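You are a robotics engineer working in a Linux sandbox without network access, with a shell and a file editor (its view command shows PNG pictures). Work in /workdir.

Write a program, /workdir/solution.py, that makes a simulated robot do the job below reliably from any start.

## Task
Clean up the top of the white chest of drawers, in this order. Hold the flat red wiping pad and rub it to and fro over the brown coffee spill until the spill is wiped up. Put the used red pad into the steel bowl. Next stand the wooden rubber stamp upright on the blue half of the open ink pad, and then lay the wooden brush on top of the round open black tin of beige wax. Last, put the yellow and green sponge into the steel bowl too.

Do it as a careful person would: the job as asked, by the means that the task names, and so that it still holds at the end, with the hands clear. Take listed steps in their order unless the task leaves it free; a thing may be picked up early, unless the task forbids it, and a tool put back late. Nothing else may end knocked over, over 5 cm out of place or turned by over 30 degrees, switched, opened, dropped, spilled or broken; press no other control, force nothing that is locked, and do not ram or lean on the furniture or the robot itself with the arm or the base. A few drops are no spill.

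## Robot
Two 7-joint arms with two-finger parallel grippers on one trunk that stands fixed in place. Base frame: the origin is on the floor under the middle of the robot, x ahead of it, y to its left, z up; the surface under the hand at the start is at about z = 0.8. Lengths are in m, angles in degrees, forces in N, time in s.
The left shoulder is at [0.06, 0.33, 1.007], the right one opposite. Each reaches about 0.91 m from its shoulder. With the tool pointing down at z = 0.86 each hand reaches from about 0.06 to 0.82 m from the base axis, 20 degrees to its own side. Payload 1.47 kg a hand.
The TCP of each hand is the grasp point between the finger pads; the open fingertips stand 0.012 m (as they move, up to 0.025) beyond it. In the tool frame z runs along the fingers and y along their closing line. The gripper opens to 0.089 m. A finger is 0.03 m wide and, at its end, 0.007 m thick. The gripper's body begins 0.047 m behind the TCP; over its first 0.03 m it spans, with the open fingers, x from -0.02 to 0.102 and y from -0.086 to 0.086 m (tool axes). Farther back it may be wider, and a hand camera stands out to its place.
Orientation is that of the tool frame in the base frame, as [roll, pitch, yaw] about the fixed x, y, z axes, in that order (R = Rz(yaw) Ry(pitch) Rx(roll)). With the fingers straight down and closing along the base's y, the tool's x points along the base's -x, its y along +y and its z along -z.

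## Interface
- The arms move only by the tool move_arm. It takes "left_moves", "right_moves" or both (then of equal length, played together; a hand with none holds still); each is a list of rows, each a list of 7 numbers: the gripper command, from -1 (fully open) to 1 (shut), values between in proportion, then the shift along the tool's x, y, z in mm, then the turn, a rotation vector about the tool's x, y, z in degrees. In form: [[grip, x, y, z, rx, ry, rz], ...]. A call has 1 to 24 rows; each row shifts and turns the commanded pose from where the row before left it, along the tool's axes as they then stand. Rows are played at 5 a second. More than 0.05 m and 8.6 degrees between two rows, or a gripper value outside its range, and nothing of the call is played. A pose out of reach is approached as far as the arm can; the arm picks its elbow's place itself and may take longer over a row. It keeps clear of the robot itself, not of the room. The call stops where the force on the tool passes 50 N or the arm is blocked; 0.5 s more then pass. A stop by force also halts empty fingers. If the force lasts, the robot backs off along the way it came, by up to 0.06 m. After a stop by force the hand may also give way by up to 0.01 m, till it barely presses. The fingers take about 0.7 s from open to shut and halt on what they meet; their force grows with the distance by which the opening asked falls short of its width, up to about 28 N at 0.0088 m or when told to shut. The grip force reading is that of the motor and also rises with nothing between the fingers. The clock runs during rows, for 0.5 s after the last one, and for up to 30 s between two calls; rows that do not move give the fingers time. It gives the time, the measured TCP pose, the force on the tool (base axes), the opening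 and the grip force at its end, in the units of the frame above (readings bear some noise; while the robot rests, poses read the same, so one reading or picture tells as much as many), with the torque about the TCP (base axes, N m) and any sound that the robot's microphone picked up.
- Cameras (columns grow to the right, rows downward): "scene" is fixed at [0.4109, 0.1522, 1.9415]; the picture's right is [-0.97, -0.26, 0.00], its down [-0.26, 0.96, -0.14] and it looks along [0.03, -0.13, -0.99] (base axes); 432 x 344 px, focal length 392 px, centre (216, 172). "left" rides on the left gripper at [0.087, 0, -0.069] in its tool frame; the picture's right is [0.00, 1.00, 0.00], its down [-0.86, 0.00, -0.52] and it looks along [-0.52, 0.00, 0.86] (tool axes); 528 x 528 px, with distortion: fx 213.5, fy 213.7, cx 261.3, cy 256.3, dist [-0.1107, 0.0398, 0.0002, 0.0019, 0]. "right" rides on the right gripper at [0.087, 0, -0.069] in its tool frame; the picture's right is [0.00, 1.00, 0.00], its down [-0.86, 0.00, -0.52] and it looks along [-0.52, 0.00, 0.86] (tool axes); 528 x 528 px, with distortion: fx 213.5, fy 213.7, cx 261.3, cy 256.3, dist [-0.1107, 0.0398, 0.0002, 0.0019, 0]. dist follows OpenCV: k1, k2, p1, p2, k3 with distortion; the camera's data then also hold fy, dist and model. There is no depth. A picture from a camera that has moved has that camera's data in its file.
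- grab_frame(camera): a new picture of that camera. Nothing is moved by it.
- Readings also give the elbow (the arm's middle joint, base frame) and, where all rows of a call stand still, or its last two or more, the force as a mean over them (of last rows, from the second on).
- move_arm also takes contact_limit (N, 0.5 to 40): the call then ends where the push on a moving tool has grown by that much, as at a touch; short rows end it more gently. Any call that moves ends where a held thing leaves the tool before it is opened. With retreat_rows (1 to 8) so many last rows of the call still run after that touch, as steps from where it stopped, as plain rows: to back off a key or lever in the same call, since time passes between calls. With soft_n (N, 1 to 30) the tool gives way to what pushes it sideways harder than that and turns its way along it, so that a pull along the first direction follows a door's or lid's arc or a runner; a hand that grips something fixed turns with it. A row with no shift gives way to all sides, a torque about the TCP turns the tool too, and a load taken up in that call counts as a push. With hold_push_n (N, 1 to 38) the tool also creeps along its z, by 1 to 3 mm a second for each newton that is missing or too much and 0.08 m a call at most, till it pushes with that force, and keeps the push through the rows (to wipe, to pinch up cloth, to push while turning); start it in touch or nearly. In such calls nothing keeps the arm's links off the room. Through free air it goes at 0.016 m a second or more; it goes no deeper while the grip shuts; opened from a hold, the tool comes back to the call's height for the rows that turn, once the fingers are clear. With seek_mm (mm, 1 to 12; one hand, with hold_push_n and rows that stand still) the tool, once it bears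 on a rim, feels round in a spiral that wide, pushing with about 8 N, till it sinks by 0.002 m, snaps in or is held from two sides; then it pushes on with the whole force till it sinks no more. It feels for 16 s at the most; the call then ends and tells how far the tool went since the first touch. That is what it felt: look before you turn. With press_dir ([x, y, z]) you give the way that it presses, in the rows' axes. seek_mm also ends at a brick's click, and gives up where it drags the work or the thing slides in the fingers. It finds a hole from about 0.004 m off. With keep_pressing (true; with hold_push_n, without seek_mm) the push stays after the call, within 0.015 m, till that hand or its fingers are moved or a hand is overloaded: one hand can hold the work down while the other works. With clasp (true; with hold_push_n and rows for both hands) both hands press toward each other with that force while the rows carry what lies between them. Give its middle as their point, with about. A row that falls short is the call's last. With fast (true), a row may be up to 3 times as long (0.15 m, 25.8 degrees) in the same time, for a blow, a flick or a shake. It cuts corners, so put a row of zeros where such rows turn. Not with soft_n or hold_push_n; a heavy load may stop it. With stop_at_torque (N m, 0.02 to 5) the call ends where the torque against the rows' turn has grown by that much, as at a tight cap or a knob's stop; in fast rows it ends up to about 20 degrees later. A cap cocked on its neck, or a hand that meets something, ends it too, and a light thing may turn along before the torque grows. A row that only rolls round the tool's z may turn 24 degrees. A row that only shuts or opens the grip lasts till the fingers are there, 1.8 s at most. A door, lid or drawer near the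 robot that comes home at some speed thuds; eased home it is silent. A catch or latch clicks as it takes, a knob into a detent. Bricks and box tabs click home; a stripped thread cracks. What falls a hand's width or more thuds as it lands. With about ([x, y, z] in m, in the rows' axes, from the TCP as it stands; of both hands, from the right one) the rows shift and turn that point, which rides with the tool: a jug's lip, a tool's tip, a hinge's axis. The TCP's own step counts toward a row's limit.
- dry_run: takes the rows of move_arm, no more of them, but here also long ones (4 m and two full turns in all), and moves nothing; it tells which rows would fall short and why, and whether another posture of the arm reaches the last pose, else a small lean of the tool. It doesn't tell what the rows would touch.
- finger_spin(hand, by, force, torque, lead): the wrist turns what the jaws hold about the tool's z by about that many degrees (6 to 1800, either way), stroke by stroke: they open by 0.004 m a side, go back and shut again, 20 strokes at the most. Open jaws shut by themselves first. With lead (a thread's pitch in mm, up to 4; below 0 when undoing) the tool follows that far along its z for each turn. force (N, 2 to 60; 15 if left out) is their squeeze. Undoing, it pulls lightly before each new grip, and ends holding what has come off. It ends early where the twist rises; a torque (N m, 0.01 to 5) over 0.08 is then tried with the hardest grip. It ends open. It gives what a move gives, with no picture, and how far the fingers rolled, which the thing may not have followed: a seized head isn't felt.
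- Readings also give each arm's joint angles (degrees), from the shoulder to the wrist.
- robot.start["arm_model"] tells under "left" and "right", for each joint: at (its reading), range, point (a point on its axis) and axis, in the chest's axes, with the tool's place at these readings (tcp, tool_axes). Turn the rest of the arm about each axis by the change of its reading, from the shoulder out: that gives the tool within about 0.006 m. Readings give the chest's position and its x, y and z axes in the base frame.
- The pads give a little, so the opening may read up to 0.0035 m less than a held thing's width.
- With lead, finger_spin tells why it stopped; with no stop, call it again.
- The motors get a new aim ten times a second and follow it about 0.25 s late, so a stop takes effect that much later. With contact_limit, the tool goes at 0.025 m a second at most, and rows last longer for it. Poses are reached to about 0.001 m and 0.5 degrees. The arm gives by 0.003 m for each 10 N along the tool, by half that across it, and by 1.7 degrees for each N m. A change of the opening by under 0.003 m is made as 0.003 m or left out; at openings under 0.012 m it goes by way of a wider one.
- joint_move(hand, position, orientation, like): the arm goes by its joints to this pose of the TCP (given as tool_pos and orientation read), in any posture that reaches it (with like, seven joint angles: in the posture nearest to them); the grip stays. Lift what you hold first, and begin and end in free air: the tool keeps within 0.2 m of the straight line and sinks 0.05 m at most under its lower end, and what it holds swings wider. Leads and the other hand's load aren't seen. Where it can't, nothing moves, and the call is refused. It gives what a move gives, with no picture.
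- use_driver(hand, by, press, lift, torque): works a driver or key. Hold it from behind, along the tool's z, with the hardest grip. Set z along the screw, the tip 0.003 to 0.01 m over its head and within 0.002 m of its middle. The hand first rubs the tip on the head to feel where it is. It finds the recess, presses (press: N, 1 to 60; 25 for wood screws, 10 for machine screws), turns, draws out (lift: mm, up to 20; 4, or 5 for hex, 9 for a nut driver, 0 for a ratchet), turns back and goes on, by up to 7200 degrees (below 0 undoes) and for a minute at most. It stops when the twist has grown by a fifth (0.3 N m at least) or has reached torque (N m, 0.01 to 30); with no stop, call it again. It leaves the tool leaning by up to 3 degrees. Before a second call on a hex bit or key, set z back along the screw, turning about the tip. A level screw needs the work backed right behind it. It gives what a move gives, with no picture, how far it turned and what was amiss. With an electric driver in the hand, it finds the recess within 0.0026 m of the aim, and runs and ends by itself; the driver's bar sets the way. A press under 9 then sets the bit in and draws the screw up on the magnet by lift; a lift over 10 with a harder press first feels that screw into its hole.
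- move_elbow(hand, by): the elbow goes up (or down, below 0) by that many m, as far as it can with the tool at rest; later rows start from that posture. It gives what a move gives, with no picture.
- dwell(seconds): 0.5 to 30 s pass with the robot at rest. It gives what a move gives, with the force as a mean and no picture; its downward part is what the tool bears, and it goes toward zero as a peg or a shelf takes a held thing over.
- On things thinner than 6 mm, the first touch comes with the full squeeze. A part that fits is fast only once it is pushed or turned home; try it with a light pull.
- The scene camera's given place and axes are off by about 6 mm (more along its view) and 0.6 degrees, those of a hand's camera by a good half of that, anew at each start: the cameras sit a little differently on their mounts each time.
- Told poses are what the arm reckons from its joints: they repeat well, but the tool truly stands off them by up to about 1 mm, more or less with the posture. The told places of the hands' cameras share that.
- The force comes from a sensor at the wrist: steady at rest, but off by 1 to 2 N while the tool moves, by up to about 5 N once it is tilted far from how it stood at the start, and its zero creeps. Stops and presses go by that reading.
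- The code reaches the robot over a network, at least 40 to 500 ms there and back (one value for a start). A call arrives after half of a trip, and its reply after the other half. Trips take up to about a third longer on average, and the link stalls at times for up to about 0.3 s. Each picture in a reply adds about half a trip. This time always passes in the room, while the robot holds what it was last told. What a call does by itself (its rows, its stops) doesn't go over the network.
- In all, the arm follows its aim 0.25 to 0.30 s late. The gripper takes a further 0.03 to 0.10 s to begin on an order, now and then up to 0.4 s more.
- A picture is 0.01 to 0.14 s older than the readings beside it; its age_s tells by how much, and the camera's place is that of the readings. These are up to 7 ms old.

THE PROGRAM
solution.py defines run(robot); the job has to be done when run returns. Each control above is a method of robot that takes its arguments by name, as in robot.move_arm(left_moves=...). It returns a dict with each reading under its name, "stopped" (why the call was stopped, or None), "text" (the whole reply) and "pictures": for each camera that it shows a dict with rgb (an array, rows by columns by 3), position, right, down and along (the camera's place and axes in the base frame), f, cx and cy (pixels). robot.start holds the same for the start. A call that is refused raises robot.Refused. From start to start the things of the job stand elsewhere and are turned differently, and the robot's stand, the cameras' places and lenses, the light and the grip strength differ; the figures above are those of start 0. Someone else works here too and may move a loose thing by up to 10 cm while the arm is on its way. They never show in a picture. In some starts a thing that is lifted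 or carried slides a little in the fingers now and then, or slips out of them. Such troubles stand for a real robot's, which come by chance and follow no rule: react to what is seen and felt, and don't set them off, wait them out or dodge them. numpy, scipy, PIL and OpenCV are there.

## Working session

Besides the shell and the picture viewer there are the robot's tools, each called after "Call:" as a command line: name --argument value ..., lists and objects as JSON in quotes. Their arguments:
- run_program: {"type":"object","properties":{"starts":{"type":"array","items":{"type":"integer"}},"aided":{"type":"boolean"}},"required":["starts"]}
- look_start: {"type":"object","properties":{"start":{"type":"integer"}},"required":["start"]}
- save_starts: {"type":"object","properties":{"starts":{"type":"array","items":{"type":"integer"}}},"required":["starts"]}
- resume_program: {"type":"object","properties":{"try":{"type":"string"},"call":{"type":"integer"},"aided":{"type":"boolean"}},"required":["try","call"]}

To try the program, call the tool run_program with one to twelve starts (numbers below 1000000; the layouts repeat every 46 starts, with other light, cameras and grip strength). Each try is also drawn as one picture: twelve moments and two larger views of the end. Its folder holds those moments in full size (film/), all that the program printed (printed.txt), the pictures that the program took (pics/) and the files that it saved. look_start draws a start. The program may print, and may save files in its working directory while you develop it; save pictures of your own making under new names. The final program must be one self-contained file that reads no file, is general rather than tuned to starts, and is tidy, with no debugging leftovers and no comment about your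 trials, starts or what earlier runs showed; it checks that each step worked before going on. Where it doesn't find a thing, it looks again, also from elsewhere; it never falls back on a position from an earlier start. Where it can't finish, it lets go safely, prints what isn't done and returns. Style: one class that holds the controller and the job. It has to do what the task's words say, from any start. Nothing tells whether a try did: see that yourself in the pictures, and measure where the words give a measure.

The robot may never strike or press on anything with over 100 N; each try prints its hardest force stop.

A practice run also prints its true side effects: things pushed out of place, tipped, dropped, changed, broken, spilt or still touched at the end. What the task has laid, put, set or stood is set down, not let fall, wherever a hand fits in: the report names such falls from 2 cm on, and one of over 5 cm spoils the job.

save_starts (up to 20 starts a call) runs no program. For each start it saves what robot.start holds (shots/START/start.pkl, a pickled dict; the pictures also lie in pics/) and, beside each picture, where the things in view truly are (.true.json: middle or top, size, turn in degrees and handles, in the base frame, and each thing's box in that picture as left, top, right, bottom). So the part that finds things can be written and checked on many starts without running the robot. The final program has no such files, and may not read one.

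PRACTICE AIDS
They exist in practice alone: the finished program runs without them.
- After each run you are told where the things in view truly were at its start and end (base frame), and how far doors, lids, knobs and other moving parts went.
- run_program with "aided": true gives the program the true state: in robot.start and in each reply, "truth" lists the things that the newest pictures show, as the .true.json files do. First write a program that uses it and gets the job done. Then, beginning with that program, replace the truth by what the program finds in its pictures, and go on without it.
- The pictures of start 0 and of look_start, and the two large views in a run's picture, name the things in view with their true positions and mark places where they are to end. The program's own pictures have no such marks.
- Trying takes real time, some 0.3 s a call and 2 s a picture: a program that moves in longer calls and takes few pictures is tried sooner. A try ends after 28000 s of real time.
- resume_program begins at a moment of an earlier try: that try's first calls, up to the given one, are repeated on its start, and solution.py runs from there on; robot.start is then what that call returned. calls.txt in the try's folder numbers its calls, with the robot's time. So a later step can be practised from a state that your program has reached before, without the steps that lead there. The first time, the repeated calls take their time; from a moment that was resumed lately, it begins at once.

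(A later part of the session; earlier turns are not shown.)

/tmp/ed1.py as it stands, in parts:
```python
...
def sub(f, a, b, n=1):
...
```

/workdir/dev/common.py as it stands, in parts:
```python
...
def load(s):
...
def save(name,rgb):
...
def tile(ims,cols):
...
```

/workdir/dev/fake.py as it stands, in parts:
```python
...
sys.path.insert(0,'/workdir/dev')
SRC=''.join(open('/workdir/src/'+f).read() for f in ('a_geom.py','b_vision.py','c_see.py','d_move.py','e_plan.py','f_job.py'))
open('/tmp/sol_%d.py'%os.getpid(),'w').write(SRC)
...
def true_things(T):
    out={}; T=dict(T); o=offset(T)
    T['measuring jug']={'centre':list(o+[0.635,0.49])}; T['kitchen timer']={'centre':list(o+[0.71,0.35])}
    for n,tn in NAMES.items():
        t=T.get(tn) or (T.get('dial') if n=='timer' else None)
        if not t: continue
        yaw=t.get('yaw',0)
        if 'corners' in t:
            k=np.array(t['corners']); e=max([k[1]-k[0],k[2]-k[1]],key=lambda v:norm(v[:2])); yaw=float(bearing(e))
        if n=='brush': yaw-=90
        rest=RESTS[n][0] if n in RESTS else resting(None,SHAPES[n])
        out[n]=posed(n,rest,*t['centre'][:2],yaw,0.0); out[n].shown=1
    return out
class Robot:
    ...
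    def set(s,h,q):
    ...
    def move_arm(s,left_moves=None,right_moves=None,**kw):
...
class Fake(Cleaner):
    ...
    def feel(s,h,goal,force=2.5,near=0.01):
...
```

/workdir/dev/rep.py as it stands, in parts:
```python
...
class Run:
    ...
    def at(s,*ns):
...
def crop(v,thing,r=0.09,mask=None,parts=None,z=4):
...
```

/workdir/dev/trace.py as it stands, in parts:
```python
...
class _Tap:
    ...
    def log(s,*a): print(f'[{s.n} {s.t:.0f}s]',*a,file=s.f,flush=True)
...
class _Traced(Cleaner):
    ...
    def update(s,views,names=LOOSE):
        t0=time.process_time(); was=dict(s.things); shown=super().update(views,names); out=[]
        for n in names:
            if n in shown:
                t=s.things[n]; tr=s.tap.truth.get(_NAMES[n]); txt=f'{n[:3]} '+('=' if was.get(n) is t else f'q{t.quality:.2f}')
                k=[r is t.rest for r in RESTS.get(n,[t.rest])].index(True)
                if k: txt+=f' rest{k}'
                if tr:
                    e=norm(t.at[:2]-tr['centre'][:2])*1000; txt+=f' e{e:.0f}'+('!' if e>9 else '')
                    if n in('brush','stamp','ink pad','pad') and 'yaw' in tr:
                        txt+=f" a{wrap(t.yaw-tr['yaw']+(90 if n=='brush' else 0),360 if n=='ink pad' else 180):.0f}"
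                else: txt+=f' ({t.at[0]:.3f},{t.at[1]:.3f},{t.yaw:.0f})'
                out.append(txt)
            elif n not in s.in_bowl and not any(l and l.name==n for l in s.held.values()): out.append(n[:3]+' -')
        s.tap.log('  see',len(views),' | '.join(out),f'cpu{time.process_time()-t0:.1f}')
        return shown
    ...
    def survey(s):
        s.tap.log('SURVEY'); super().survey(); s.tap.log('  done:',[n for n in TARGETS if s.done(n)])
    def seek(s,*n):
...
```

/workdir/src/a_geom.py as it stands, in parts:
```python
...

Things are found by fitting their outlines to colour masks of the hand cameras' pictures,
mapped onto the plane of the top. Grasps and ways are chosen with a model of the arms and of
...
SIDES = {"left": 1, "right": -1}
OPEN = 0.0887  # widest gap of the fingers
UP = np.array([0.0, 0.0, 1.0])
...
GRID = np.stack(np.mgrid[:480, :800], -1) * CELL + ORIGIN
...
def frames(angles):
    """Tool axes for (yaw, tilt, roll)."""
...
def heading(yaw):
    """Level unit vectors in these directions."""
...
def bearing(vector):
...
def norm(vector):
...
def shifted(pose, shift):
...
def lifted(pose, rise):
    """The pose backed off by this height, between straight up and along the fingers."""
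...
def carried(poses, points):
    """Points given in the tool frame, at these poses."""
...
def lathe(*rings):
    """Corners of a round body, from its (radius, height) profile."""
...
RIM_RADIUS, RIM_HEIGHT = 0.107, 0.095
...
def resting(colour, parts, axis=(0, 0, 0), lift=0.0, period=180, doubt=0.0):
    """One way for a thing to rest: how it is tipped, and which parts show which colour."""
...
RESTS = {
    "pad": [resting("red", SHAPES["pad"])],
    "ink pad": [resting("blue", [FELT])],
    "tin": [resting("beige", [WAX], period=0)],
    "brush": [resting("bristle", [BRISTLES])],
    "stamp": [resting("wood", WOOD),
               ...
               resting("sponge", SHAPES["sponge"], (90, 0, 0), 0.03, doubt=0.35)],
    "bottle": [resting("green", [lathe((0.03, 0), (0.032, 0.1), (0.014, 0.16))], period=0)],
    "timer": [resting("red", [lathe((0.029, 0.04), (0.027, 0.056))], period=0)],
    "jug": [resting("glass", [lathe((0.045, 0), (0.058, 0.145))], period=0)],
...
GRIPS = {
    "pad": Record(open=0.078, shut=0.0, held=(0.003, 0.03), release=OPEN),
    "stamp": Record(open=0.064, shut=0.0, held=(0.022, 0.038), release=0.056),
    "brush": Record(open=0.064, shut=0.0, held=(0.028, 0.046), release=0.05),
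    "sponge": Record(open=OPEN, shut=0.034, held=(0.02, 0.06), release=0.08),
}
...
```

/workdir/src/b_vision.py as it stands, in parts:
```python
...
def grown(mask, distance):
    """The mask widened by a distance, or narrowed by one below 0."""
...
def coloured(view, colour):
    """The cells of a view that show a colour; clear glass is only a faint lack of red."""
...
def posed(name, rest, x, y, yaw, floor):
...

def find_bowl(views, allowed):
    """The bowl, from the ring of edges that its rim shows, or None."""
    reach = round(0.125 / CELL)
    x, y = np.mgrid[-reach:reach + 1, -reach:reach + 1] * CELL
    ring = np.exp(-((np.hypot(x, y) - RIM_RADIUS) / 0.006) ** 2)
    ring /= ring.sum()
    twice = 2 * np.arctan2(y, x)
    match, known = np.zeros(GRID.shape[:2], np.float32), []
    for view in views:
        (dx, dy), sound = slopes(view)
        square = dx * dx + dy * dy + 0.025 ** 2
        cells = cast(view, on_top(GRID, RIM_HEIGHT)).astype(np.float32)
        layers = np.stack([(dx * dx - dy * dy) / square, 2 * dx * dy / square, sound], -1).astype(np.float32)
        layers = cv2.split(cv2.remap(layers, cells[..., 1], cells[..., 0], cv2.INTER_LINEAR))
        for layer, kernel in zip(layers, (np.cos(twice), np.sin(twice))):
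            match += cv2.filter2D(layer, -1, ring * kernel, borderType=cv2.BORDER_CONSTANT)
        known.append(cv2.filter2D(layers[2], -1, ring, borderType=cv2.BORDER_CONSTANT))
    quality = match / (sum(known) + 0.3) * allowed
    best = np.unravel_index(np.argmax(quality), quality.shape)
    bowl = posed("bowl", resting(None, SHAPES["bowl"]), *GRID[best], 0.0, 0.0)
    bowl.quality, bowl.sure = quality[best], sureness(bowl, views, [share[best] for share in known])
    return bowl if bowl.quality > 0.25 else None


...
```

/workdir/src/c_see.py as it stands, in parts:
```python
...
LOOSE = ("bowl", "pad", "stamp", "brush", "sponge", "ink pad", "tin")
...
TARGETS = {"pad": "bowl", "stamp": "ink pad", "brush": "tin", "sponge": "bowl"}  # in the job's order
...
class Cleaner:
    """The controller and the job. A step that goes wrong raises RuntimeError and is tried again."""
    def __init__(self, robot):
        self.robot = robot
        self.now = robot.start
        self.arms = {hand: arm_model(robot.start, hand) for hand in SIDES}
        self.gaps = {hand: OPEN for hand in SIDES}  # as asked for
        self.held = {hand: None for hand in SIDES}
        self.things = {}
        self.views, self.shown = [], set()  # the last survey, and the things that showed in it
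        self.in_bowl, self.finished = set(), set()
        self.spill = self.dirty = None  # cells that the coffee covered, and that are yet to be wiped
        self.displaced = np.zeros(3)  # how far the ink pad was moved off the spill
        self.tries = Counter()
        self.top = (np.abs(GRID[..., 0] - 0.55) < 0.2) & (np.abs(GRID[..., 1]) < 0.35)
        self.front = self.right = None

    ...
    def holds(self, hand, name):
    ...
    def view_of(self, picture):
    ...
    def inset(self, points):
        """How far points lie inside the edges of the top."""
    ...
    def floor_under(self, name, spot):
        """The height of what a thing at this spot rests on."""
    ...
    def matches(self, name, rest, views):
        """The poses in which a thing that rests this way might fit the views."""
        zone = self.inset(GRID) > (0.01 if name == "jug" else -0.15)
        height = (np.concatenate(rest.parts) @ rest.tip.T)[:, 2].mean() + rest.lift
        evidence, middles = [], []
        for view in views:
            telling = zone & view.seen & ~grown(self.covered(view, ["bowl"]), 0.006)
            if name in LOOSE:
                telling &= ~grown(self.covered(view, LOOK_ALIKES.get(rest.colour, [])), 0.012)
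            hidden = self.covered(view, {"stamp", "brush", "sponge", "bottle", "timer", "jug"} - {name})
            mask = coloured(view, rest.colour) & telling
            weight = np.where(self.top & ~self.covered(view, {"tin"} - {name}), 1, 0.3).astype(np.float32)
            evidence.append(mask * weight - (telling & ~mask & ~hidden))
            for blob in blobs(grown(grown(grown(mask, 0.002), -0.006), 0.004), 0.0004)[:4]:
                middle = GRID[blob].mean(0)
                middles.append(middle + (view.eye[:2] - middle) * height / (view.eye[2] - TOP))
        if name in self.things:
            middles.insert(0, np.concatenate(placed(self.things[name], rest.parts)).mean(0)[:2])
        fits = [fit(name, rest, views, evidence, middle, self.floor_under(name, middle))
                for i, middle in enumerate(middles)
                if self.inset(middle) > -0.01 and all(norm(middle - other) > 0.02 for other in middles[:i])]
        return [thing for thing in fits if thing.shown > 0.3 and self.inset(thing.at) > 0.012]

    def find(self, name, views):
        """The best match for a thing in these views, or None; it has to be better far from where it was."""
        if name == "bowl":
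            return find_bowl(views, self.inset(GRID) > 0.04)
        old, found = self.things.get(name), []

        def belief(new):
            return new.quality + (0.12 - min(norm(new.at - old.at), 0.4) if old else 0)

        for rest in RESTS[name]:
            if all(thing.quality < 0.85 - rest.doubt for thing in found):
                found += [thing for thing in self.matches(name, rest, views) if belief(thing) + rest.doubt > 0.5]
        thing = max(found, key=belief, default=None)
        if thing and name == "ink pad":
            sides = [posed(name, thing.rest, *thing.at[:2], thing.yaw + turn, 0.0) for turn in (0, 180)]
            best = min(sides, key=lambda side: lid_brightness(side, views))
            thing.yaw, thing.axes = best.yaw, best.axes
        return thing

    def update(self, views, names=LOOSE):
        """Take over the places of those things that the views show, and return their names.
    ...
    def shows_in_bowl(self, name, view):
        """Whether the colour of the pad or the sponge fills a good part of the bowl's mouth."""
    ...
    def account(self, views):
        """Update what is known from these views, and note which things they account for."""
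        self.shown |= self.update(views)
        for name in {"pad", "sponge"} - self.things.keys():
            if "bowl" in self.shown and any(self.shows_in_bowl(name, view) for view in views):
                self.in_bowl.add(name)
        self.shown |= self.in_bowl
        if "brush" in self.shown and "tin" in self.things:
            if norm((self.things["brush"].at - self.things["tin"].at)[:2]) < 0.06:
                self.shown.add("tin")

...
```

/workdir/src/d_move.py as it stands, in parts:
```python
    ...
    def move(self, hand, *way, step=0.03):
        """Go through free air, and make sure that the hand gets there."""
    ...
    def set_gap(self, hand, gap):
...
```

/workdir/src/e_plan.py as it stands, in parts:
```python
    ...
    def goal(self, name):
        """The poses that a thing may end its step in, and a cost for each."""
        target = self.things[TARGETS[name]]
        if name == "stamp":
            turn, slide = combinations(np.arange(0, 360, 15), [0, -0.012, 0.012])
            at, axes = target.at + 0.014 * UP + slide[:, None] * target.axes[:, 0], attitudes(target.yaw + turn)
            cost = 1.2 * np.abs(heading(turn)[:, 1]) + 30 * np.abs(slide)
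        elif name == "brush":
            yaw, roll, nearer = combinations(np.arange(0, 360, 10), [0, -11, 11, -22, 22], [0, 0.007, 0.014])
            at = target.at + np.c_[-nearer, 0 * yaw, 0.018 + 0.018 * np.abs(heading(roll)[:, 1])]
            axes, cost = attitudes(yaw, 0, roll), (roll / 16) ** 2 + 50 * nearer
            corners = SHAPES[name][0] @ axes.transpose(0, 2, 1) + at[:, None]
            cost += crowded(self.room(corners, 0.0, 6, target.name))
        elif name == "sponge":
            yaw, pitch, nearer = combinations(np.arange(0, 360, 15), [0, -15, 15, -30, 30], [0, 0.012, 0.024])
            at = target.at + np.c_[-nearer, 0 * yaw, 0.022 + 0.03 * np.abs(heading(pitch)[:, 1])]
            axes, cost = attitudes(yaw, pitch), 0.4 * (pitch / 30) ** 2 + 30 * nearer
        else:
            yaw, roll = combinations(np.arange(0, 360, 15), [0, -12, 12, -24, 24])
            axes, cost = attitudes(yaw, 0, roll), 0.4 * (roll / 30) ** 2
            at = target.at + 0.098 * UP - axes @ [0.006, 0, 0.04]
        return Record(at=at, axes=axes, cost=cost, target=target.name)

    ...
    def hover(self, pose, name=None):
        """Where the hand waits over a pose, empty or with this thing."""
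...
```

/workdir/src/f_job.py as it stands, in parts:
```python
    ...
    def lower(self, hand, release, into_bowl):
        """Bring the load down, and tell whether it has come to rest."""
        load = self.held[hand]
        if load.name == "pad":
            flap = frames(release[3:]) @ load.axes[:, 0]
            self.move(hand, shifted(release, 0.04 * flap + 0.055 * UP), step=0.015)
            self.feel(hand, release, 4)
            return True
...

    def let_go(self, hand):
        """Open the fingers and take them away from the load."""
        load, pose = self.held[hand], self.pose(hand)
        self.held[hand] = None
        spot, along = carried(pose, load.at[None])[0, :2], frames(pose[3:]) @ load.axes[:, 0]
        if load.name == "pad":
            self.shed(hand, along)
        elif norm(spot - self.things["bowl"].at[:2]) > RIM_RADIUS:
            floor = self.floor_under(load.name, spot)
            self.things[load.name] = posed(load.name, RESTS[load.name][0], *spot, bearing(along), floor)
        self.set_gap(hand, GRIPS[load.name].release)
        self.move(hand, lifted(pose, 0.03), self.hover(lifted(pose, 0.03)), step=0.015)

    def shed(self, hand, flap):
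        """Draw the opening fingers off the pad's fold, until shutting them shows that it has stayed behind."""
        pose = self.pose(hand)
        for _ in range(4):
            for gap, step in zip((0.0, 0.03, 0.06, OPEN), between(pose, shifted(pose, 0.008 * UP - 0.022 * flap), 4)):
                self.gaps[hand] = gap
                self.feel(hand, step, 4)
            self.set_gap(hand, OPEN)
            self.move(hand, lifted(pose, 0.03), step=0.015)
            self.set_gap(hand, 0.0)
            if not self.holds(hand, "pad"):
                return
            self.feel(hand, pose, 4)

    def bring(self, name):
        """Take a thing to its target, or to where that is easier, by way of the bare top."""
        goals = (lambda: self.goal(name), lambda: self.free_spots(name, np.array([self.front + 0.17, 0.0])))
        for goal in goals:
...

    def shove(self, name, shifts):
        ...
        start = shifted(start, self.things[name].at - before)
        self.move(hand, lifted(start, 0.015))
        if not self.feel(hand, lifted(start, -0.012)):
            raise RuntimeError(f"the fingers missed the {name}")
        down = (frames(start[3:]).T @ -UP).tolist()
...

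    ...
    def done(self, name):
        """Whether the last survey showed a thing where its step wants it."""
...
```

```bash
cd /workdir && for s in 3 10; do echo == $s; grep -B6 -A16 "SHED" runs/018_start$s/log.txt | cut -c1-130 | grep -v "see " | head -40; done; echo == 9; grep -v "SURVEY\|    \. " runs/018_start9/log.txt | cut -c1-150
```

```text
== 3
[22 45s]    . right 1 {} [ 0.43  -0.073  0.928] F [ 0.2 -0.3 -0.4] gap 0.0072 14.3 
[24 45s]   residue 0 known 1.0
[27 52s] LOWER pad [  0.6    -0.362   0.858 -15.     -0.      0.   ]
[29 58s]    . right 14 {'contact_limit': 4} [ 0.6   -0.363  0.858] F [-0.2 -0.9  1.2] gap 0.0072 14.8 
[29 58s] SHED
[30 59s]    . right 2 {'contact_limit': 4} [ 0.599 -0.367  0.86 ] F [-0.4 -0.5  0.7] gap 0.0072 14.4 
[31 60s]    . right 2 {'contact_limit': 4} [ 0.597 -0.373  0.863] F [-0.3  0.   0.6] gap 0.0304 0.8 
[32 61s]    . right 2 {'contact_limit': 4} [ 0.595 -0.379  0.864] F [ 0.  -0.4  0.3] gap 0.0608 0.4 
[33 62s]    . right 2 {'contact_limit': 4} [ 0.594 -0.383  0.867] F [-0.1  1.7  0.2] gap 0.0884 0.0 
[34 63s]    . right 1 {} [ 0.594 -0.383  0.867] F [-0.7  2.   0.1] gap 0.0884 0.0 
[36 70s]    . right 1 {} [ 0.6   -0.363  0.888] F [0.1 0.  0.4] gap 0.0076 12.2 
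[37 71s]    . right 6 {'contact_limit': 4} [ 0.599 -0.362  0.858] F [-0.3  0.1  0.9] gap 0.0076 11.9 
[38 72s]    . right 2 {'contact_limit': 4} [ 0.598 -0.368  0.86 ] F [0.  0.4 0.8] gap 0.0076 11.8 
[39 73s]    . right 2 {'contact_limit': 4} [ 0.597 -0.374  0.863] F [0.  0.2 0.3] gap 0.03 1.4 
[40 74s]    . right 2 {'contact_limit': 4} [ 0.595 -0.379  0.864] F [-0.4 -0.2  0.5] gap 0.06 0.8 
[41 76s]    . right 2 {'contact_limit': 4} [ 0.595 -0.383  0.866] F [-0.6  2.1  0.7] gap 0.0888 0.1 
[42 77s]    . right 1 {} [ 0.595 -0.384  0.866] F [-0.4  2.3  0.5] gap 0.0888 0.0 
[44 83s]    . right 1 {} [ 0.6   -0.363  0.889] F [0.2 0.1 0.5] gap 0.0076 9.1 
[45 85s]    . right 7 {'contact_limit': 4} [ 0.6   -0.363  0.858] F [-0.2  0.   0.7] gap 0.0076 9.1 
[46 86s]    . right 2 {'contact_limit': 4} [ 0.599 -0.368  0.86 ] F [0.2 0.  0.4] gap 0.0076 9.8 
[47 87s]    . right 2 {'contact_limit': 4} [ 0.597 -0.374  0.862] F [0.  0.5 0.5] gap 0.03 0.2 
== 10
[46 82s]    . right 1 {} [ 0.445 -0.124  0.928] F [-0.1  0.   0. ] gap 0.0079 11.7 
[48 82s]   residue 3 known 1.0
[51 88s] LOWER pad [ 0.592 -0.362  0.858 -0.    -0.     0.   ]
[53 94s]    . right 14 {'contact_limit': 4} [ 0.592 -0.363  0.858] F [ 0.2 -1.1  1.6] gap 0.0079 11.4 
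[53 94s] SHED
[54 95s]    . right 2 {'contact_limit': 4} [ 0.592 -0.367  0.86 ] F [ 0.1 -0.7  1. ] gap 0.0079 11.4 
[55 96s]    . right 2 {'contact_limit': 4} [ 0.591 -0.374  0.862] F [ 0.3 -0.4  0.5] gap 0.0305 0.7 
[56 97s]    . right 2 {'contact_limit': 4} [ 0.593 -0.38   0.864] F [-0.3 -0.4  0.6] gap 0.0605 1.2 
[57 98s]    . right 2 {'contact_limit': 4} [ 0.592 -0.385  0.866] F [ 0.1 -0.3  0.3] gap 0.0888 0.1 
[58 99s]    . right 1 {} [ 0.592 -0.385  0.866] F [ 0.2 -0.3  0.2] gap 0.0888 0.0 
[60 103s]    . right 1 {} [ 0.591 -0.363  0.887] F [0.4 0.1 0.5] gap 0.0067 19.9 
[61 105s]    . right 6 {'contact_limit': 4} [ 0.592 -0.363  0.857] F [ 0.4 -0.2  0.7] gap 0.0067 19.6 
[62 106s]    . right 2 {'contact_limit': 4} [ 0.593 -0.369  0.86 ] F [0.1 0.2 0.4] gap 0.0067 20.3 
[63 107s]    . right 2 {'contact_limit': 4} [ 0.592 -0.374  0.862] F [-0.1 -0.1  0.6] gap 0.03 0.5 
[64 108s]    . right 2 {'contact_limit': 4} [ 0.592 -0.379  0.864] F [ 0.  -0.5  0.7] gap 0.0605 0.4 
[65 109s]    . right 2 {'contact_limit': 4} [ 0.592 -0.385  0.866] F [-0.1  0.   0.3] gap 0.0888 0.0 
[66 110s]    . right 1 {} [ 0.592 -0.386  0.866] F [-0.1  0.   0.2] gap 0.0888 0.1 
[68 114s]    . right 1 {} [ 0.592 -0.363  0.888] F [-0.1 -0.1  0.3] gap 0.0077 15.1 
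[69 116s]    . right 7 {'contact_limit': 4} [ 0.592 -0.363  0.858] F [ 0.3 -0.2  0.9] gap 0.0077 14.1 
[70 117s]    . right 2 {'contact_limit': 4} [ 0.592 -0.368  0.859] F [0.1 0.2 0.6] gap 0.0077 15.3 
[71 118s]    . right 2 {'contact_limit': 4} [ 0.592 -0.374  0.863] F [ 0.2 -0.2  0.1] gap 0.03 0.9 
== 9
[4 7s]   see 4 bow q0.49 e5 | bot - | tim q0.73 e4 | jug q0.70 e13! | car q0.87 e3 | pad q0.86 e3 a0 | sta q0.88 e2 a2 | bru q0.86 e2 a-1 | spo q0.90 
[4 7s] top 0.242 -0.444 spill (np.int64(2700), array([0.411, 0.002]))
[6 7s]   see 2 bow = e5 | pad = e3 a0 | sta = e2 a2 | bru = e2 a-1 | spo = e1 | ink = e2 a1 | tin = e3 cpu0.3
[6 7s]   done: []
[6 7s] PICK pad right [ 0.295 -0.182  0.825 42.5    0.    -3.5  ] -> [ 0.584 -0.32   0.858 -0.    -0.     0.   ]
[9 13s]   see 2 bow = e5 | pad q0.94 e1 a-0 | sta = e2 a2 | bru = e2 a-1 | spo = e1 | ink = e2 a1 | tin = e3 cpu0.3
[14 24s] STROKE [  0.343  -0.018   0.83  105.     -0.      0.   ] [ 0.386 -0.006] covers 675 of 675
[23 40s]   see 2 bow = e5 | sta q0.98 e3 a3 | bru = e2 a-1 | spo = e1 | ink = e2 a1 | tin = e3 cpu0.3
[23 40s]   residue 0 known 1.0
[26 47s]   see 2 bow = e5 | sta = e3 a3 | bru = e2 a-1 | spo = e1 | ink = e2 a1 | tin = e3 cpu0.3
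[26 47s] LOWER pad [ 0.579 -0.323  0.858 60.    -0.     0.   ]
[28 53s] SHED
[65 106s]   see 2 bow = e5 | pad - | sta = e3 a3 | bru = e2 a-1 | spo = e1 | ink = e2 a1 | tin = e3 cpu0.3
[65 106s]   done: ['pad']
[65 106s] PICK stamp right [ 0.419  0.099  0.858 75.     0.     0.   ] -> [ 0.522  0.114  0.872 29.    -0.     0.   ]
[68 112s]   see 2 bow = e5 | sta q1.00 e1 a2 | bru = e2 a-1 | spo = e1 | ink q0.99 e2 a1 | tin = e3 cpu0.3
[75 121s]   see 2 bow q0.25 e758! | bru = e2 a-1 | spo q0.96 e2 | ink = e2 a1 | tin q0.99 e4 cpu0.2
[75 121s] LOWER stamp [ 0.526  0.114  0.872 30.5   -0.     0.   ]
[82 132s]   see 2 bow q0.54 e7 | sta q0.86 e1 a8 | bru = e2 a-1 | spo = e2 | ink = e2 a1 | tin = e4 cpu0.3
[82 132s]   done: ['pad', 'stamp']
[82 132s] PICK brush left [  0.53   -0.067   0.831 294.     15.      0.   ] -> [  0.663   0.015   0.849 -60.     15.      0.   ]
[85 138s]   see 2 bow q0.51 e8 | sta = e1 a8 | bru q0.88 e4 a0 | spo = e2 | ink = e2 a1 | tin q0.94 e7 cpu0.4
[92 150s]   see 2 bow q0.50 e7 | sta = e1 a8 | spo = e2 | ink = e2 a1 | tin = e7 cpu0.2
[92 150s] LOWER brush [  0.655   0.016   0.849 -60.     15.      0.   ]
[99 162s]   see 2 bow q0.54 e6 | sta q0.84 e1 a8 | bru q0.90 e2 a-3 | spo = e2 | ink = e2 a1 | tin - cpu0.3
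[99 162s]   done: ['pad', 'stamp', 'brush']
[99 162s] PICK sponge right [ 0.48   0.275  0.832 28.25  28.     0.   ] -> [ 0.585 -0.33   0.863 -0.    13.    -0.   ]
[104 173s]   see 2 bow = e6 | sta q0.97 e3 a1 | bru = e2 a-3 | spo q0.98 e0 | ink = e2 a1 | tin - cpu0.3
[113 191s]   see 2 bow q0.54 e7 | sta = e3 a1 | bru = e2 a-3 | ink = e2 a1 | tin - cpu0.2
[113 191s] LOWER sponge [ 0.589 -0.324  0.861 30.    13.    -0.   ]
[121 203s]   see 2 bow q0.53 e8 | sta q0.85 e1 a9 | bru q0.89 e2 a-3 | spo q0.65 e129! | ink = e2 a1 | tin - cpu0.2
[121 203s]   done: ['pad', 'stamp', 'brush']
[121 203s] SHOVE sponge
[126 210s]   see 2 bow q0.44 e2 | sta = e1 a9 | bru q0.78 e3 a-2 | spo q0.51 e147! | ink = e2 a1 | tin = e7 cpu0.3
[129 214s]   see 2 bow = e2 | sta = e1 a9 | bru = e3 a-2 | spo q0.71 e141! | ink = e2 a1 | tin - cpu0.3
[132 217s]   see 2 bow = e2 | sta = e1 a9 | bru = e3 a-2 | spo q0.47 e139! | ink = e2 a1 | tin - cpu0.4
[134 220s] TROUBLE the right hand was stopped: stopped in row 1 (right hand): the force on the tool passed its limit at 68 N (the readings are from af
[140 226s]   see 2 bow q0.54 e7 | sta q0.84 e1 a9 | bru q0.91 e1 a-2 | spo q0.60 e118! | ink q0.91 e2 a0 | tin - cpu0.2
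[140 226s]   done: ['pad', 'stamp', 'brush']
[140 226s] SHOVE sponge
[145 232s]   see 2 bow q0.46 e4 | sta = e1 a9 | bru = e1 a-2 | spo - | ink = e2 a0 | tin - cpu0.4
[145 232s] TROUBLE the sponge isn't where it was ['advance', 'bring', 'shove', 'shove']
[149 236s]   see 2 bow q0.54 e8 | sta q0.85 e1 a9 | bru q0.89 e1 a-3 | spo q0.60 e118! | ink q0.90 e2 a0 | tin - cpu0.2
[149 236s]   done: ['pad', 'stamp', 'brush']
[149 236s] SHOVE sponge
[154 245s]   see 2 bow q0.44 e2 | sta = e1 a9 | bru = e1 a-3 | spo - | ink q0.85 e13! a1 | tin q0.42 e14! cpu0.5
[154 245s] TROUBLE the sponge isn't where it was ['advance', 'bring', 'shove', 'shove']
[158 250s]   see 2 bow q0.54 e7 | sta q0.85 e1 a9 | bru q0.85 e2 a-1 | spo q0.60 e120! | ink q0.91 e2 a2 | tin - cpu0.3
[158 250s]   done: ['pad', 'stamp', 'brush']
[158 250s] SHOVE sponge
[163 258s]   see 2 bow q0.45 e2 | sta = e1 a9 | bru = e2 a-1 | spo - | ink q0.86 e11! a0 | tin q0.40 e13! cpu0.5
[163 258s] TROUBLE the sponge isn't where it was ['advance', 'bring', 'shove', 'shove']
[167 263s]   see 2 bow q0.53 e8 | sta q0.86 e0 a8 | bru q0.86 e2 a0 | spo q0.61 e119! | ink q0.92 e2 a2 | tin - cpu0.2
[167 263s]   done: ['pad', 'stamp', 'brush']
[167 263s] SHOVE sponge
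[172 269s]   see 2 bow q0.46 e4 | sta = e0 a8 | bru = e2 a0 | spo q0.42 e138! | ink = e2 a2 | tin - cpu0.3
[175 272s]   see 2 bow q0.45 e6 | sta = e0 a8 | bru = e2 a0 | spo = e138! | ink = e2 a2 | tin - cpu0.3
[177 274s] TROUBLE the right hand was stopped: stopped in row 1 (right hand): the force on the tool passed its limit at 61 N (the readings are from af
[183 280s]   see 2 bow q0.54 e6 | sta q0.85 e1 a9 | bru q0.83 e1 a-3 | spo q0.56 e113! | ink q0.90 e3 a-0 | tin - cpu0.2
[183 280s]   done: ['pad', 'stamp', 'brush']
[183 280s] SHOVE sponge
[188 287s]   see 2 bow q0.45 e4 | sta = e1 a9 | bru = e1 a-3 | spo - | ink q0.86 e11! a1 | tin q0.45 e13! cpu0.5
[188 287s] TROUBLE the sponge isn't where it was ['advance', 'bring', 'shove', 'shove']
[192 293s]   see 2 bow q0.54 e7 | sta q0.85 e1 a6 | bru q0.85 e2 a-2 | spo q0.54 e113! | ink q0.91 e2 a0 | tin - cpu0.3
[192 293s]   done: ['pad', 'stamp', 'brush']
[192 293s] SHOVE sponge
[197 300s]   see 2 bow q0.45 e4 | sta = e1 a6 | bru q0.78 e3 a-2 | spo q0.43 e117! | ink q0.85 e11! a4 | tin q0.46 e13! cpu0.6
[200 303s]   see 2 bow q0.43 e2 | sta = e1 a6 | bru q0.77 e63! a-2 | spo = e117! | ink = e11! a4 | tin - cpu0.4
[202 306s] TROUBLE the right hand was stopped: stopped in row 1 (right hand): the force on the tool passed its limit at 67 N (the readings are from af
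[208 312s]   see 2 bow q0.54 e6 | sta q0.83 e2 a6 | bru q0.84 e3 a0 | spo q0.50 e108! | ink q0.91 e3 a0 | tin - cpu0.3
[208 312s]   done: ['pad', 'stamp', 'brush']
[208 312s] END
```

View /workdir/runs/018_start9/film.png

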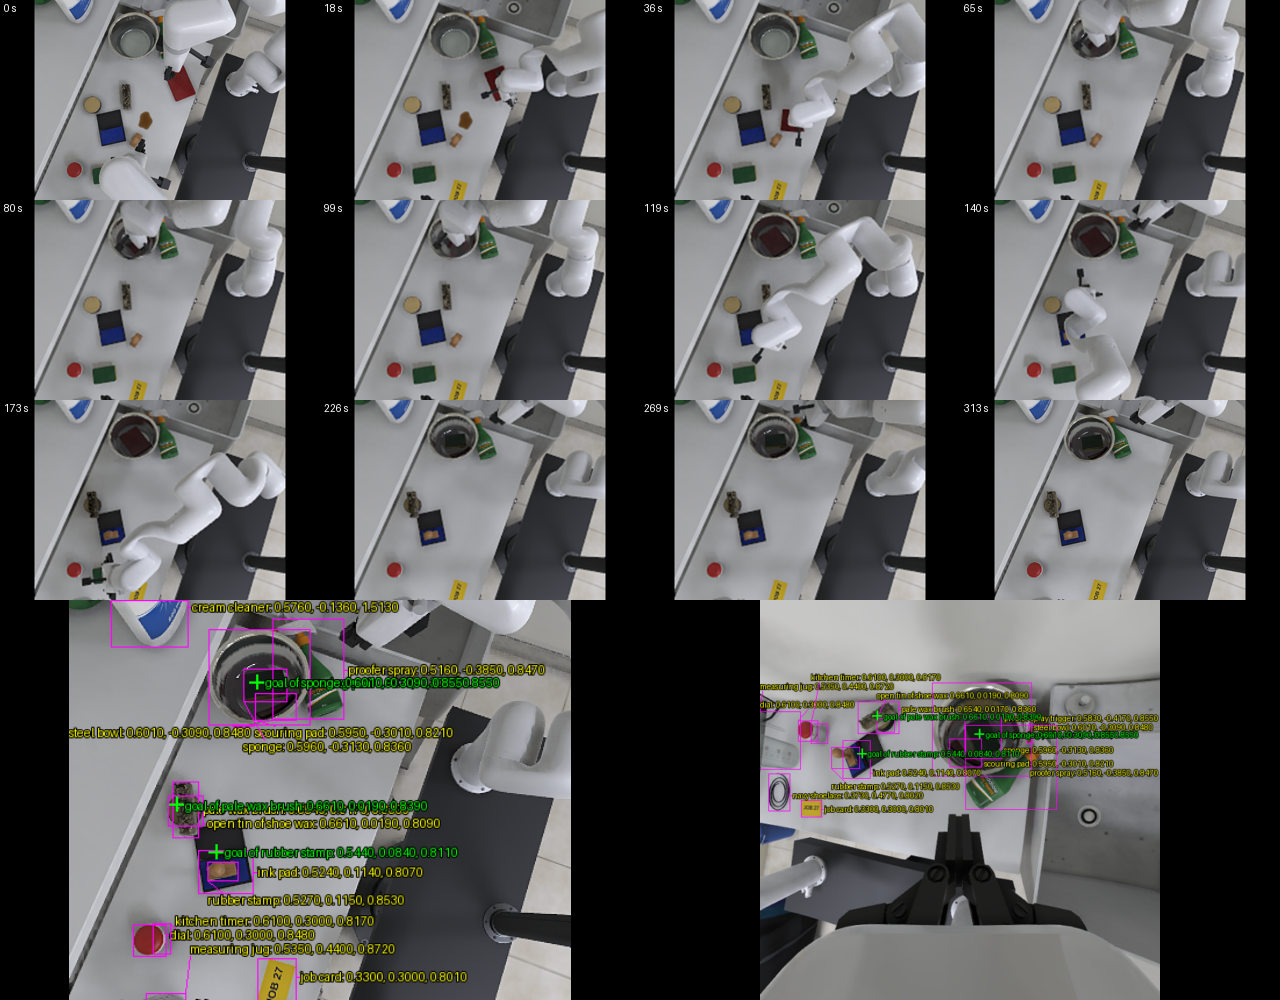

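```bash
cd /workdir && python3 - <<'EOF'
import sys; sys.path.insert(0,'dev')
from common import *
for s in range(46):
    d,T=load(s); b=T.get('proofer spray'); c=T.get('job card')
    o=np.array(c['centre'][:2])-[0.43,0.35] if c else None
    if b is None or abs(b['centre'][2]-0.912)>0.01 or (c and np.abs(np.array(b['centre'][:2])-o-[0.43,-0.332]).max()>0.005): print(s,b,o)
d,T=load(9); print(T['scouring pad'])
EOF
cat > solution.py <<'EOF'
import numpy as np
from scipy.spatial.transform import Rotation as Ro
np.set_printoptions(precision=3,suppress=True,linewidth=200)
def run(robot):
    now=[robot.start]
    def go(grip,d,n=2,**k):
        R=Ro.from_euler('xyz',now[0]['right_orientation'],degrees=True).as_matrix()
        r=robot.move_arm(right_moves=[[grip,*map(float,R.T@np.array(d)/n),0,0,0]]*n,**k); now[0]=r
        pic()
    def pic():
        r=now[0]; t=robot.grab_frame(camera='right').get('truth') or []
        if isinstance(t,dict): t=t['things']
        t=[x for x in t if x['name']=='scouring pad']
        print(np.array(r['right_tool_pos']),r['right_finger_gap'],np.round(r['right_ft_force'],1),(np.array(t[0]['centre']),np.array(t[0].get('corners',[[0,0,0]]))[:,1:].ravel()) if t else None)
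    R=Ro.from_euler('xyz',now[0]['right_orientation'],degrees=True).as_matrix(); away=-R[:,1]*np.sign(R[1,1]); up=np.array([0,0,1.])
    pic()
    go(0.3,10*away+3*up); go(-0.4,8*away+3*up); go(-1,6*away+4*up)
    for i in range(4): go(-1,4*away*(i<3)+12*up)
    go(-1,30*up)
EOF
```

```text
9 {'name': 'proofer spray', 'centre': [0.478, -0.398, 0.849], 'size': [0.099, 0.052, 0.225], 'yaw': -147.0, 'tilt': 77, 'foot_top_z': [0.791, 0.907], 'box': [193, 15, 225, 102]} [-0.1  -0.05]
17 {'name': 'proofer spray', 'centre': [0.474, -0.4, 0.85], 'size': [0.099, 0.052, 0.225], 'yaw': -151.0, 'tilt': 76, 'foot_top_z': [0.792, 0.908], 'box': [303, 129, 329, 144]} [-0.1  -0.05]
25 {'name': 'proofer spray', 'centre': [0.469, -0.4, 0.848], 'size': [0.099, 0.052, 0.225], 'yaw': -140.0, 'tilt': 77, 'foot_top_z': [0.789, 0.907], 'box': [117, 13, 181, 84]} [-0.1  -0.05]
{'name': 'scouring pad', 'centre': [0.326, -0.217, 0.805], 'size': [0.15, 0.1, 0.009], 'yaw': -48.0, 'tilt': 0, 'foot_top_z': [0.8, 0.809], 'box': [223, 112, 277, 175]}
```

Call:
resume_program --try "018_start3" --call 29 --aided true

```text
start 3: the program ran to its end; ended at 67 s after 17 calls; force stops 0; side effects: none; picture: runs/019_start3/film.png
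truly, at the start (base frame, m): scouring pad middle [0.362, -0.188, 0.805], turned 2.0 degrees; steel bowl middle [0.601, -0.352, 0.848], turned -166.0 degrees; rubber stamp middle [0.361, 0.086, 0.839], turned 146.0 degrees; ink pad middle [0.646, 0.169, 0.807], turned -134.0 degrees; pale wax brush middle [0.577, 0.02, 0.818], turned -38.0 degrees; open tin of shoe wax middle [0.752, -0.011, 0.809], turned 158.0 degrees; sponge middle [0.483, 0.141, 0.816]; proofer spray trigger middle [0.38, -0.351, 0.98], turned to -0.0 degrees (shut 0.0, open 20.0); proofer spray middle [0.38, -0.382, 0.912], turned -90.0 degrees; job card middle [0.38, 0.3, 0.801], turned -85.0 degrees
truly, at the end (base frame, m): scouring pad middle [0.598, -0.364, 0.846]; steel bowl middle [0.6, -0.355, 0.848], turned -165.0 degrees; rubber stamp middle [0.361, 0.086, 0.839], turned 146.0 degrees; ink pad middle [0.646, 0.169, 0.807], turned -134.0 degrees; pale wax brush middle [0.577, 0.02, 0.818], turned -38.0 degrees; open tin of shoe wax middle [0.752, -0.011, 0.809], turned 158.0 degrees; sponge middle [0.483, 0.141, 0.816], turned 10.0 degrees; plug middle [0.732, -0.54, 0.873], turned -90.0 degrees; proofer spray middle [0.38, -0.382, 0.912], turned -90.0 degrees; measuring jug middle [0.585, 0.44, 0.872], turned 0.0 degrees; top right supply chest drawer middle [0.471, -0.187, 0.68], slid to 0.0 (shut 0.0, open 0.393); job card middle [0.38, 0.3, 0.801], turned -85.0 degrees; navy shoelace middle [0.423, 0.477, 0.802]; dial middle [0.66, 0.3, 0.848], turned to 0.0 degrees (shut 0.0, open 355.0); kitchen timer middle [0.66, 0.3, 0.817], turned -90.0 degrees
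truly, parts that move: proofer spray trigger turns from 0 (shut) to 20 (open) degrees: -0 at the start, -0 to -0 on the way, -0 at the end; dial turns from 0 (shut) to 355 (open) degrees: 0 at the start, 0 to 0 on the way, 0 at the end; top right supply chest drawer slides from 0 (shut) to 393 (open) mm: 0 at the start, 0 to 0 on the way, 0 at the end; second right supply chest drawer slides from 0 (shut) to 393 (open) mm: 0 at the start, 0 to 0 on the way, 0 at the end; ink pad lid turns from 0 (shut) to 180 (open) degrees: 180 at the start, 180 to 180 on the way, 180 at the end; hot tap turns from 0 (shut) to 85 (open) degrees: 0 at the start, 0 to 0 on the way, 0 at the end
[ 0.6   -0.363  0.858] 0.0072 [-0.2 -0.9  1.2] (array([ 0.605, -0.348,  0.829]), array([-0.318,  0.805, -0.287,  0.812, -0.369,  0.843, -0.395,  0.844]))
[ 0.597 -0.371  0.861] 0.0316 [-0.1  0.3  0.2] (array([ 0.602, -0.353,  0.838]), array([-0.317,  0.811, -0.287,  0.812, -0.386,  0.847, -0.408,  0.851]))
[ 0.595 -0.379  0.865] 0.0628 [-0.3  0.   0.4] (array([ 0.601, -0.356,  0.844]), array([-0.316,  0.811, -0.285,  0.811, -0.403,  0.854, -0.426,  0.859]))
[ 0.594 -0.384  0.868] 0.0884 [ 0.5  2.2 -0.2] (array([ 0.6  , -0.358,  0.848]), array([-0.311,  0.814, -0.284,  0.814, -0.412,  0.865, -0.438,  0.868]))
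[ 0.593 -0.389  0.88 ] 0.0884 [-0.5  1.9  0.1] (array([ 0.598, -0.363,  0.846]), array([-0.308,  0.825, -0.282,  0.826, -0.416,  0.873, -0.441,  0.873]))
[ 0.592 -0.393  0.893] 0.0888 [0.5 1.  0.2] (array([ 0.598, -0.363,  0.846]), array([-0.308,  0.825, -0.282,  0.826, -0.417,  0.873, -0.442,  0.873]))
[ 0.591 -0.397  0.904] 0.0888 [-0.1  0.1 -0.1] (array([ 0.598, -0.364,  0.846]), array([-0.308,  0.825, -0.282,  0.826, -0.417,  0.873, -0.442,  0.873]))
[ 0.591 -0.397  0.916] 0.0888 [ 0.2 -0.1 -0.1] (array([ 0.598, -0.364,  0.846]), array([-0.308,  0.825, -0.282,  0.826, -0.417,  0.873, -0.442,  0.873]))
[ 0.591 -0.396  0.947] 0.0888 [0.  0.1 0.2] (array([ 0.598, -0.364,  0.846]), array([-0.308,  0.825, -0.282,  0.826, -0.417,  0.873, -0.442,  0.873]))
```

```bash
cd /workdir && cat > /tmp/d2.py <<'EOF'
exec(open('/workdir/dev/rep.py').read())
RESTS['bottle']=[RESTS['bottle'][0],resting("green",[lathe((0.034,0),(0.037,0.09),(0.014,0.16))],(0,80,0),0.03,360,0.1)]
R=Run('018_start9'); V=R.at(-1,-2,3,4); c=R.c; c.things={}
c.top=c.inset(GRID)>0
c.update(V,['bowl'])
for rest in RESTS['bottle']:
    for t in c.matches('bottle',rest,V): print(t.at,t.yaw,t.quality,t.shown)
b=c.find('bottle',V)
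ims=[crop(v,b,0.16,coloured(v,'green'),z=2) for v in V[1:]]
for s in (17,25):
    d,T=load(s); c=Cleaner(Record(start=d)); V=[c.view_of(d['pictures'][h]) for h in SIDES]; c.front,c.right=0.24,-0.45; c.top=c.inset(GRID)>0; c.update(V,['bowl'])
    b=c.find('bottle',V); print(s,b and (b.at,b.yaw,b.quality))
    if b: ims.append(crop(V[1],b,0.16,coloured(V[1],'green'),z=2))
save('m.png',tile(ims,5))
EOF
python3 /tmp/d2.py
```

```text
[0.479 0.274 0.8  ] 0.0 0.21794023101712912 1.0
[ 0.412 -0.323  0.8  ] 0.0 0.3000024158338476 1.0
[ 0.422 -0.346  0.8  ] 0.0 0.20451805179769178 1.0
[0.479 0.283 0.8  ] 0.0 0.19437358193646306 1.0
[ 0.422 -0.346  0.8  ] 0.0 0.21832865979933092 1.0
[ 0.421 -0.345  0.8  ] 0.0 0.2545792951207436 1.0
[ 0.416 -0.328  0.8  ] 0.0 0.30091252476026004 1.0
[0.479 0.273 0.8  ] 0.0 0.21910170478684993 1.0
[0.476 0.278 0.8  ] 0.0 0.22546070542051003 1.0
[ 0.422 -0.346  0.8  ] 0.0 0.19970691438871396 1.0
[0.519 0.332 0.83 ] 239.25 0.28565060545739474 1.0
[ 0.474 -0.412  0.83 ] 121.5 0.3142278705727002 1.0
[ 0.409 -0.313  0.83 ] 306.5 0.48822960730696385 0.9964987880420145
[ 0.408 -0.311  0.83 ] 306.0 0.4861341769623722 0.9978354978354979
[ 0.47  -0.409  0.83 ] 120.0 0.3143401689278167 1.0
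[ 0.475 -0.412  0.83 ] 122.0 0.3000414817245703 1.0
17 (array([ 0.411, -0.313,  0.83 ]), np.float64(298.5), np.float64(0.5340941498735161))
25 (array([ 0.388, -0.333,  0.83 ]), np.float64(319.5), np.float64(0.5763715986199391))
```

View /workdir/view/m.png

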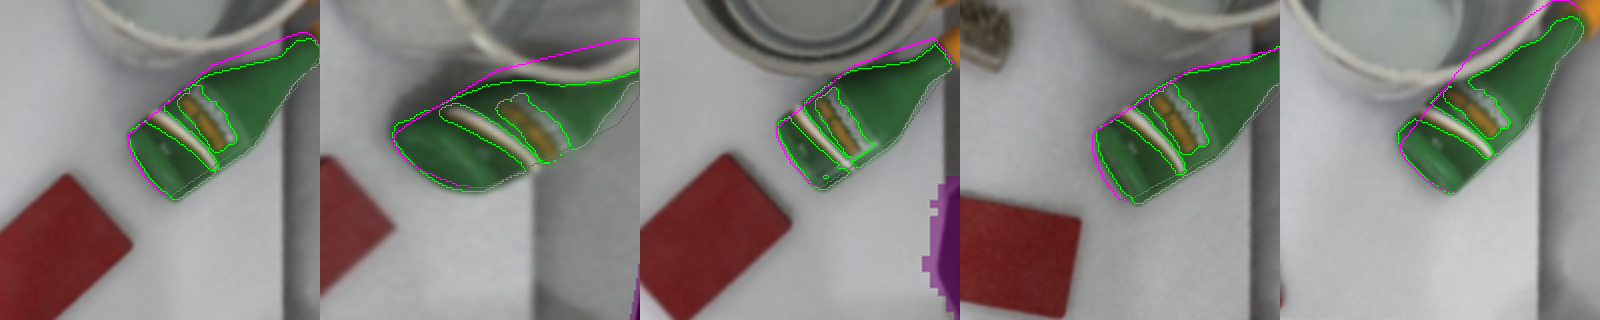

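```bash
cd /workdir && cat > /tmp/e.py <<'EOF'
exec(open('/tmp/ed1.py').read())
sub('a_geom.py','''    "bottle": [resting("green", [lathe((0.03, 0), (0.032, 0.1), (0.014, 0.16))], period=0)],
''','''    "bottle": [resting("green", [lathe((0.03, 0), (0.032, 0.1), (0.014, 0.16))], period=0),
               resting("green", [lathe((0.034, 0), (0.037, 0.09), (0.014, 0.16))], (0, 80, 0), 0.03, 360, 0.1)],
''')
sub('c_see.py','''            mask = coloured(view, rest.colour) & telling
''','''            mask = coloured(view, rest.colour) & telling
            if name == "bottle":  # its label is taken in
                mask = grown(grown(mask, 0.016), -0.016) & telling
''')
sub('b_vision.py','''def find_bowl(views, allowed):
    """The bowl, from the ring of edges that its rim shows, or None."""''','''def find_bowl(views, doubt):
    """The bowl, from the ring of edges that its rim shows, or None; doubt counts against each place."""''')
sub('b_vision.py','quality = match / (sum(known) + 0.3) * allowed','quality = match / (sum(known) + 0.3) - doubt')
sub('b_vision.py','bowl.quality > 0.25','bowl.quality > 0.23')
sub('c_see.py','''        if name == "bowl":
            return find_bowl(views, self.inset(GRID) > 0.04)
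        old, found = self.things.get(name), []
''','''        old, found = self.things.get(name), []
        if name == "bowl":
            far = norm(GRID - old.at[:2]).clip(0, 0.4) if old else 0
            return find_bowl(views, (self.inset(GRID) < 0.04) + 0.3 * far)
''')
sub('c_see.py','''        self.shown |= self.update(views)
        for name in {"pad", "sponge"} - self.things.keys():
            if "bowl" in self.shown and any(self.shows_in_bowl(name, view) for view in views):
                self.in_bowl.add(name)
        self.shown |= self.in_bowl
''','''        self.shown |= self.update(views, ["bowl"])
        inside = {name for name in {"pad", "sponge"} - self.things.keys()
                  if "bowl" in self.shown and any(self.shows_in_bowl(name, view) for view in views)}
        self.in_bowl |= inside & self.left_in_bowl
        self.shown |= self.update(views, LOOSE[1:])
        self.in_bowl |= inside - self.things.keys()
        self.shown |= self.in_bowl
''')
sub('c_see.py','''        self.in_bowl, self.finished = set(), set()
''','''        self.left_in_bowl, self.in_bowl = set(), set()  # by what the hands did, and as seen
        self.finished = set()
''')
s=open('/workdir/src/f_job.py').read()
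a=s.index('    def let_go('); b=s.index('    def bring(')
s=s[:a]+'''    def let_go(self, hand):
        """Open the fingers and take them away from the load."""
        load, pose = self.held[hand], self.pose(hand)
        self.held[hand] = None
        spot, along = carried(pose, load.at[None])[0, :2], frames(pose[3:]) @ load.axes[:, 0]
        if norm(spot - self.things["bowl"].at[:2]) < RIM_RADIUS:
            self.left_in_bowl.add(load.name)
        elif load.name != "pad":
            floor = self.floor_under(load.name, spot)
            self.things[load.name] = posed(load.name, RESTS[load.name][0], *spot, bearing(along), floor)
        if load.name == "pad":
            self.shed(hand, along)
        self.set_gap(hand, GRIPS[load.name].release)
        clear = lifted(self.pose(hand), 0.03)
        self.move(hand, clear, self.hover(clear), step=0.015)

    def shed(self, hand, flap):
        """Open away from the flap, so that the pad's fold unrolls, and feel that it has stayed behind."""
        pose = self.pose(hand)
        for _ in range(3):
            for part in np.linspace(0, 1, 7)[1:]:
                self.gaps[hand] = part * OPEN
                self.feel(hand, shifted(pose, part * (0.006 * UP - 0.04 * flap)), 3)
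            self.move(hand, lifted(shifted(self.pose(hand), -0.012 * flap), 0.06), step=0.01)
            self.set_gap(hand, 0.0)
            if not self.holds(hand, "pad"):
                return
            self.feel(hand, pose, 4)

'''+s[b:]
open('/workdir/src/f_job.py','w').write(s)
sub('e_plan.py','axes @ [0.006, 0, 0.04]','axes @ [-0.01, 0, 0.04]')
sub('f_job.py','shifted(release, 0.04 * flap + 0.055 * UP)','shifted(release, 0.025 * flap + 0.055 * UP)')
sub('f_job.py','''        self.move(hand, lifted(start, 0.015))
        if not self.feel(hand, lifted(start, -0.012)):
''','''        self.move(hand, self.hover(start), lifted(start, 0.045))
        if not self.feel(hand, lifted(start, -0.012), near=0.02) or self.pose(hand)[2] > start[2] + 0.01:
''')
p='/workdir/dev/fake.py'; s=open(p).read()
s=s.replace("        out[n]=posed(n,rest,*t['centre'][:2],yaw,0.0)","        if n=='bottle' and t.get('tilt',0)>45:\n            out[n]=posed(n,RESTS[n][1],*(np.array(t['centre'][:2])-0.11*heading(yaw+93)[:2]),yaw+93,0.0); continue\n        out[n]=posed(n,rest,*t['centre'][:2],yaw,0.0)")
open(p,'w').write(s)
p='/workdir/dev/trace.py'; s=open(p).read()
s=s.replace("s.tap.log('  see',len(views)","(len(names)>1 or out[0][-1] in '-!') and s.tap.log('  see',len(views)")
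s=s.replace("s.tap.log('  done:',[n for n in TARGETS if s.done(n)])","s.tap.log('  done:',[n for n in TARGETS if s.done(n)],'pad z',s.tap.truth['scouring pad']['centre'][2] if 'scouring pad' in s.tap.truth else '')")
open(p,'w').write(s)
open('/workdir/dev/padonly.py','w').write('''
TARGETS.pop("stamp"); TARGETS.pop("brush")
''')
EOF
python3 /tmp/e.py && cat > /tmp/d3.py <<'EOF'
exec(open('/workdir/dev/rep.py').read())
out=[]
for s in range(60):
    d,T=load(s); c=Cleaner(Record(start=d)); V=[c.view_of(d['pictures'][h]) for h in SIDES]
    o=np.array(T['job card']['centre'][:2])-[0.43,0.35]; c.front,c.right=0.34+o[0],-0.40+o[1]; c.top=c.inset(GRID)>0; c.update(V,['bowl'])
    b=c.find('bottle',V); t=T.get('proofer spray')
    out.append(f"{s}:"+('-' if not b else f"r{int(b.rest is not RESTS['bottle'][0])} q{b.quality:.2f} e{1000*norm(b.at[:2]-t['centre'][:2]):.0f}"))
print(' | '.join(out))
EOF
python3 /tmp/d3.py; python3 dev/fake.py 9 17 25 30 | cut -c1-400;  ./build.sh dev/trace.py
```

```text
9 cpu 6 sim 144 calls 61 pad r g[42 0 -4] r[15 -0 0] | stroke -105 0.06 1.00 | stamp r g[75 0 0] r[31 -0 0] | brush l g[-65 15 -0] r[-60 15 -0] | sponge r g[29 28 0] r[15 13 -0] ['All done.']
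17 cpu 9 sim 144 calls 60 pad r g[-10  0 -4] r[15 -0 0] | stroke -15 0.10 1.00 | stamp r g[60 0 0] r[61 -0 0] | brush l g[-114  40  -0] r[-50 40 -0] | sponge r g[62 28 0] r[-90 13  0] ['All done.']
25 cpu 7 sim 139 calls 58 pad r g[103  0  4] r[-0 -0 0] | stroke 0 0.10 1.00 | stamp l g[285  0  0] r[-4 -0 0] | brush l g[-14 40 -0] r[-30 40  0] | sponge l g[335 40  0] r[-60 25  0] ['All done.']
30 cpu 7 sim 137 calls 55 pad r g[106  0  4] r[-0 -0 0] | stroke 15 0.10 1.00 | stamp l g[270  0  0] r[-38 -0  0] | brush l g[-82 15 -0] r[-60 15 -0] | sponge r g[96 15 0] r[ 0 -0 0] ['All done.']
1625 solution.pyTraceback (most recent call last):
  File "/tmp/d3.py", line 5, in <module>
    o=np.array(T['job card']['centre'][:2])-[0.43,0.35]; c.front,c.right=0.34+o[0],-0.40+o[1]; c.top=c.inset(GRID)>0; c.update(V,['bowl'])
               ~^^^^^^^^^^^^
KeyError: 'job card'
```

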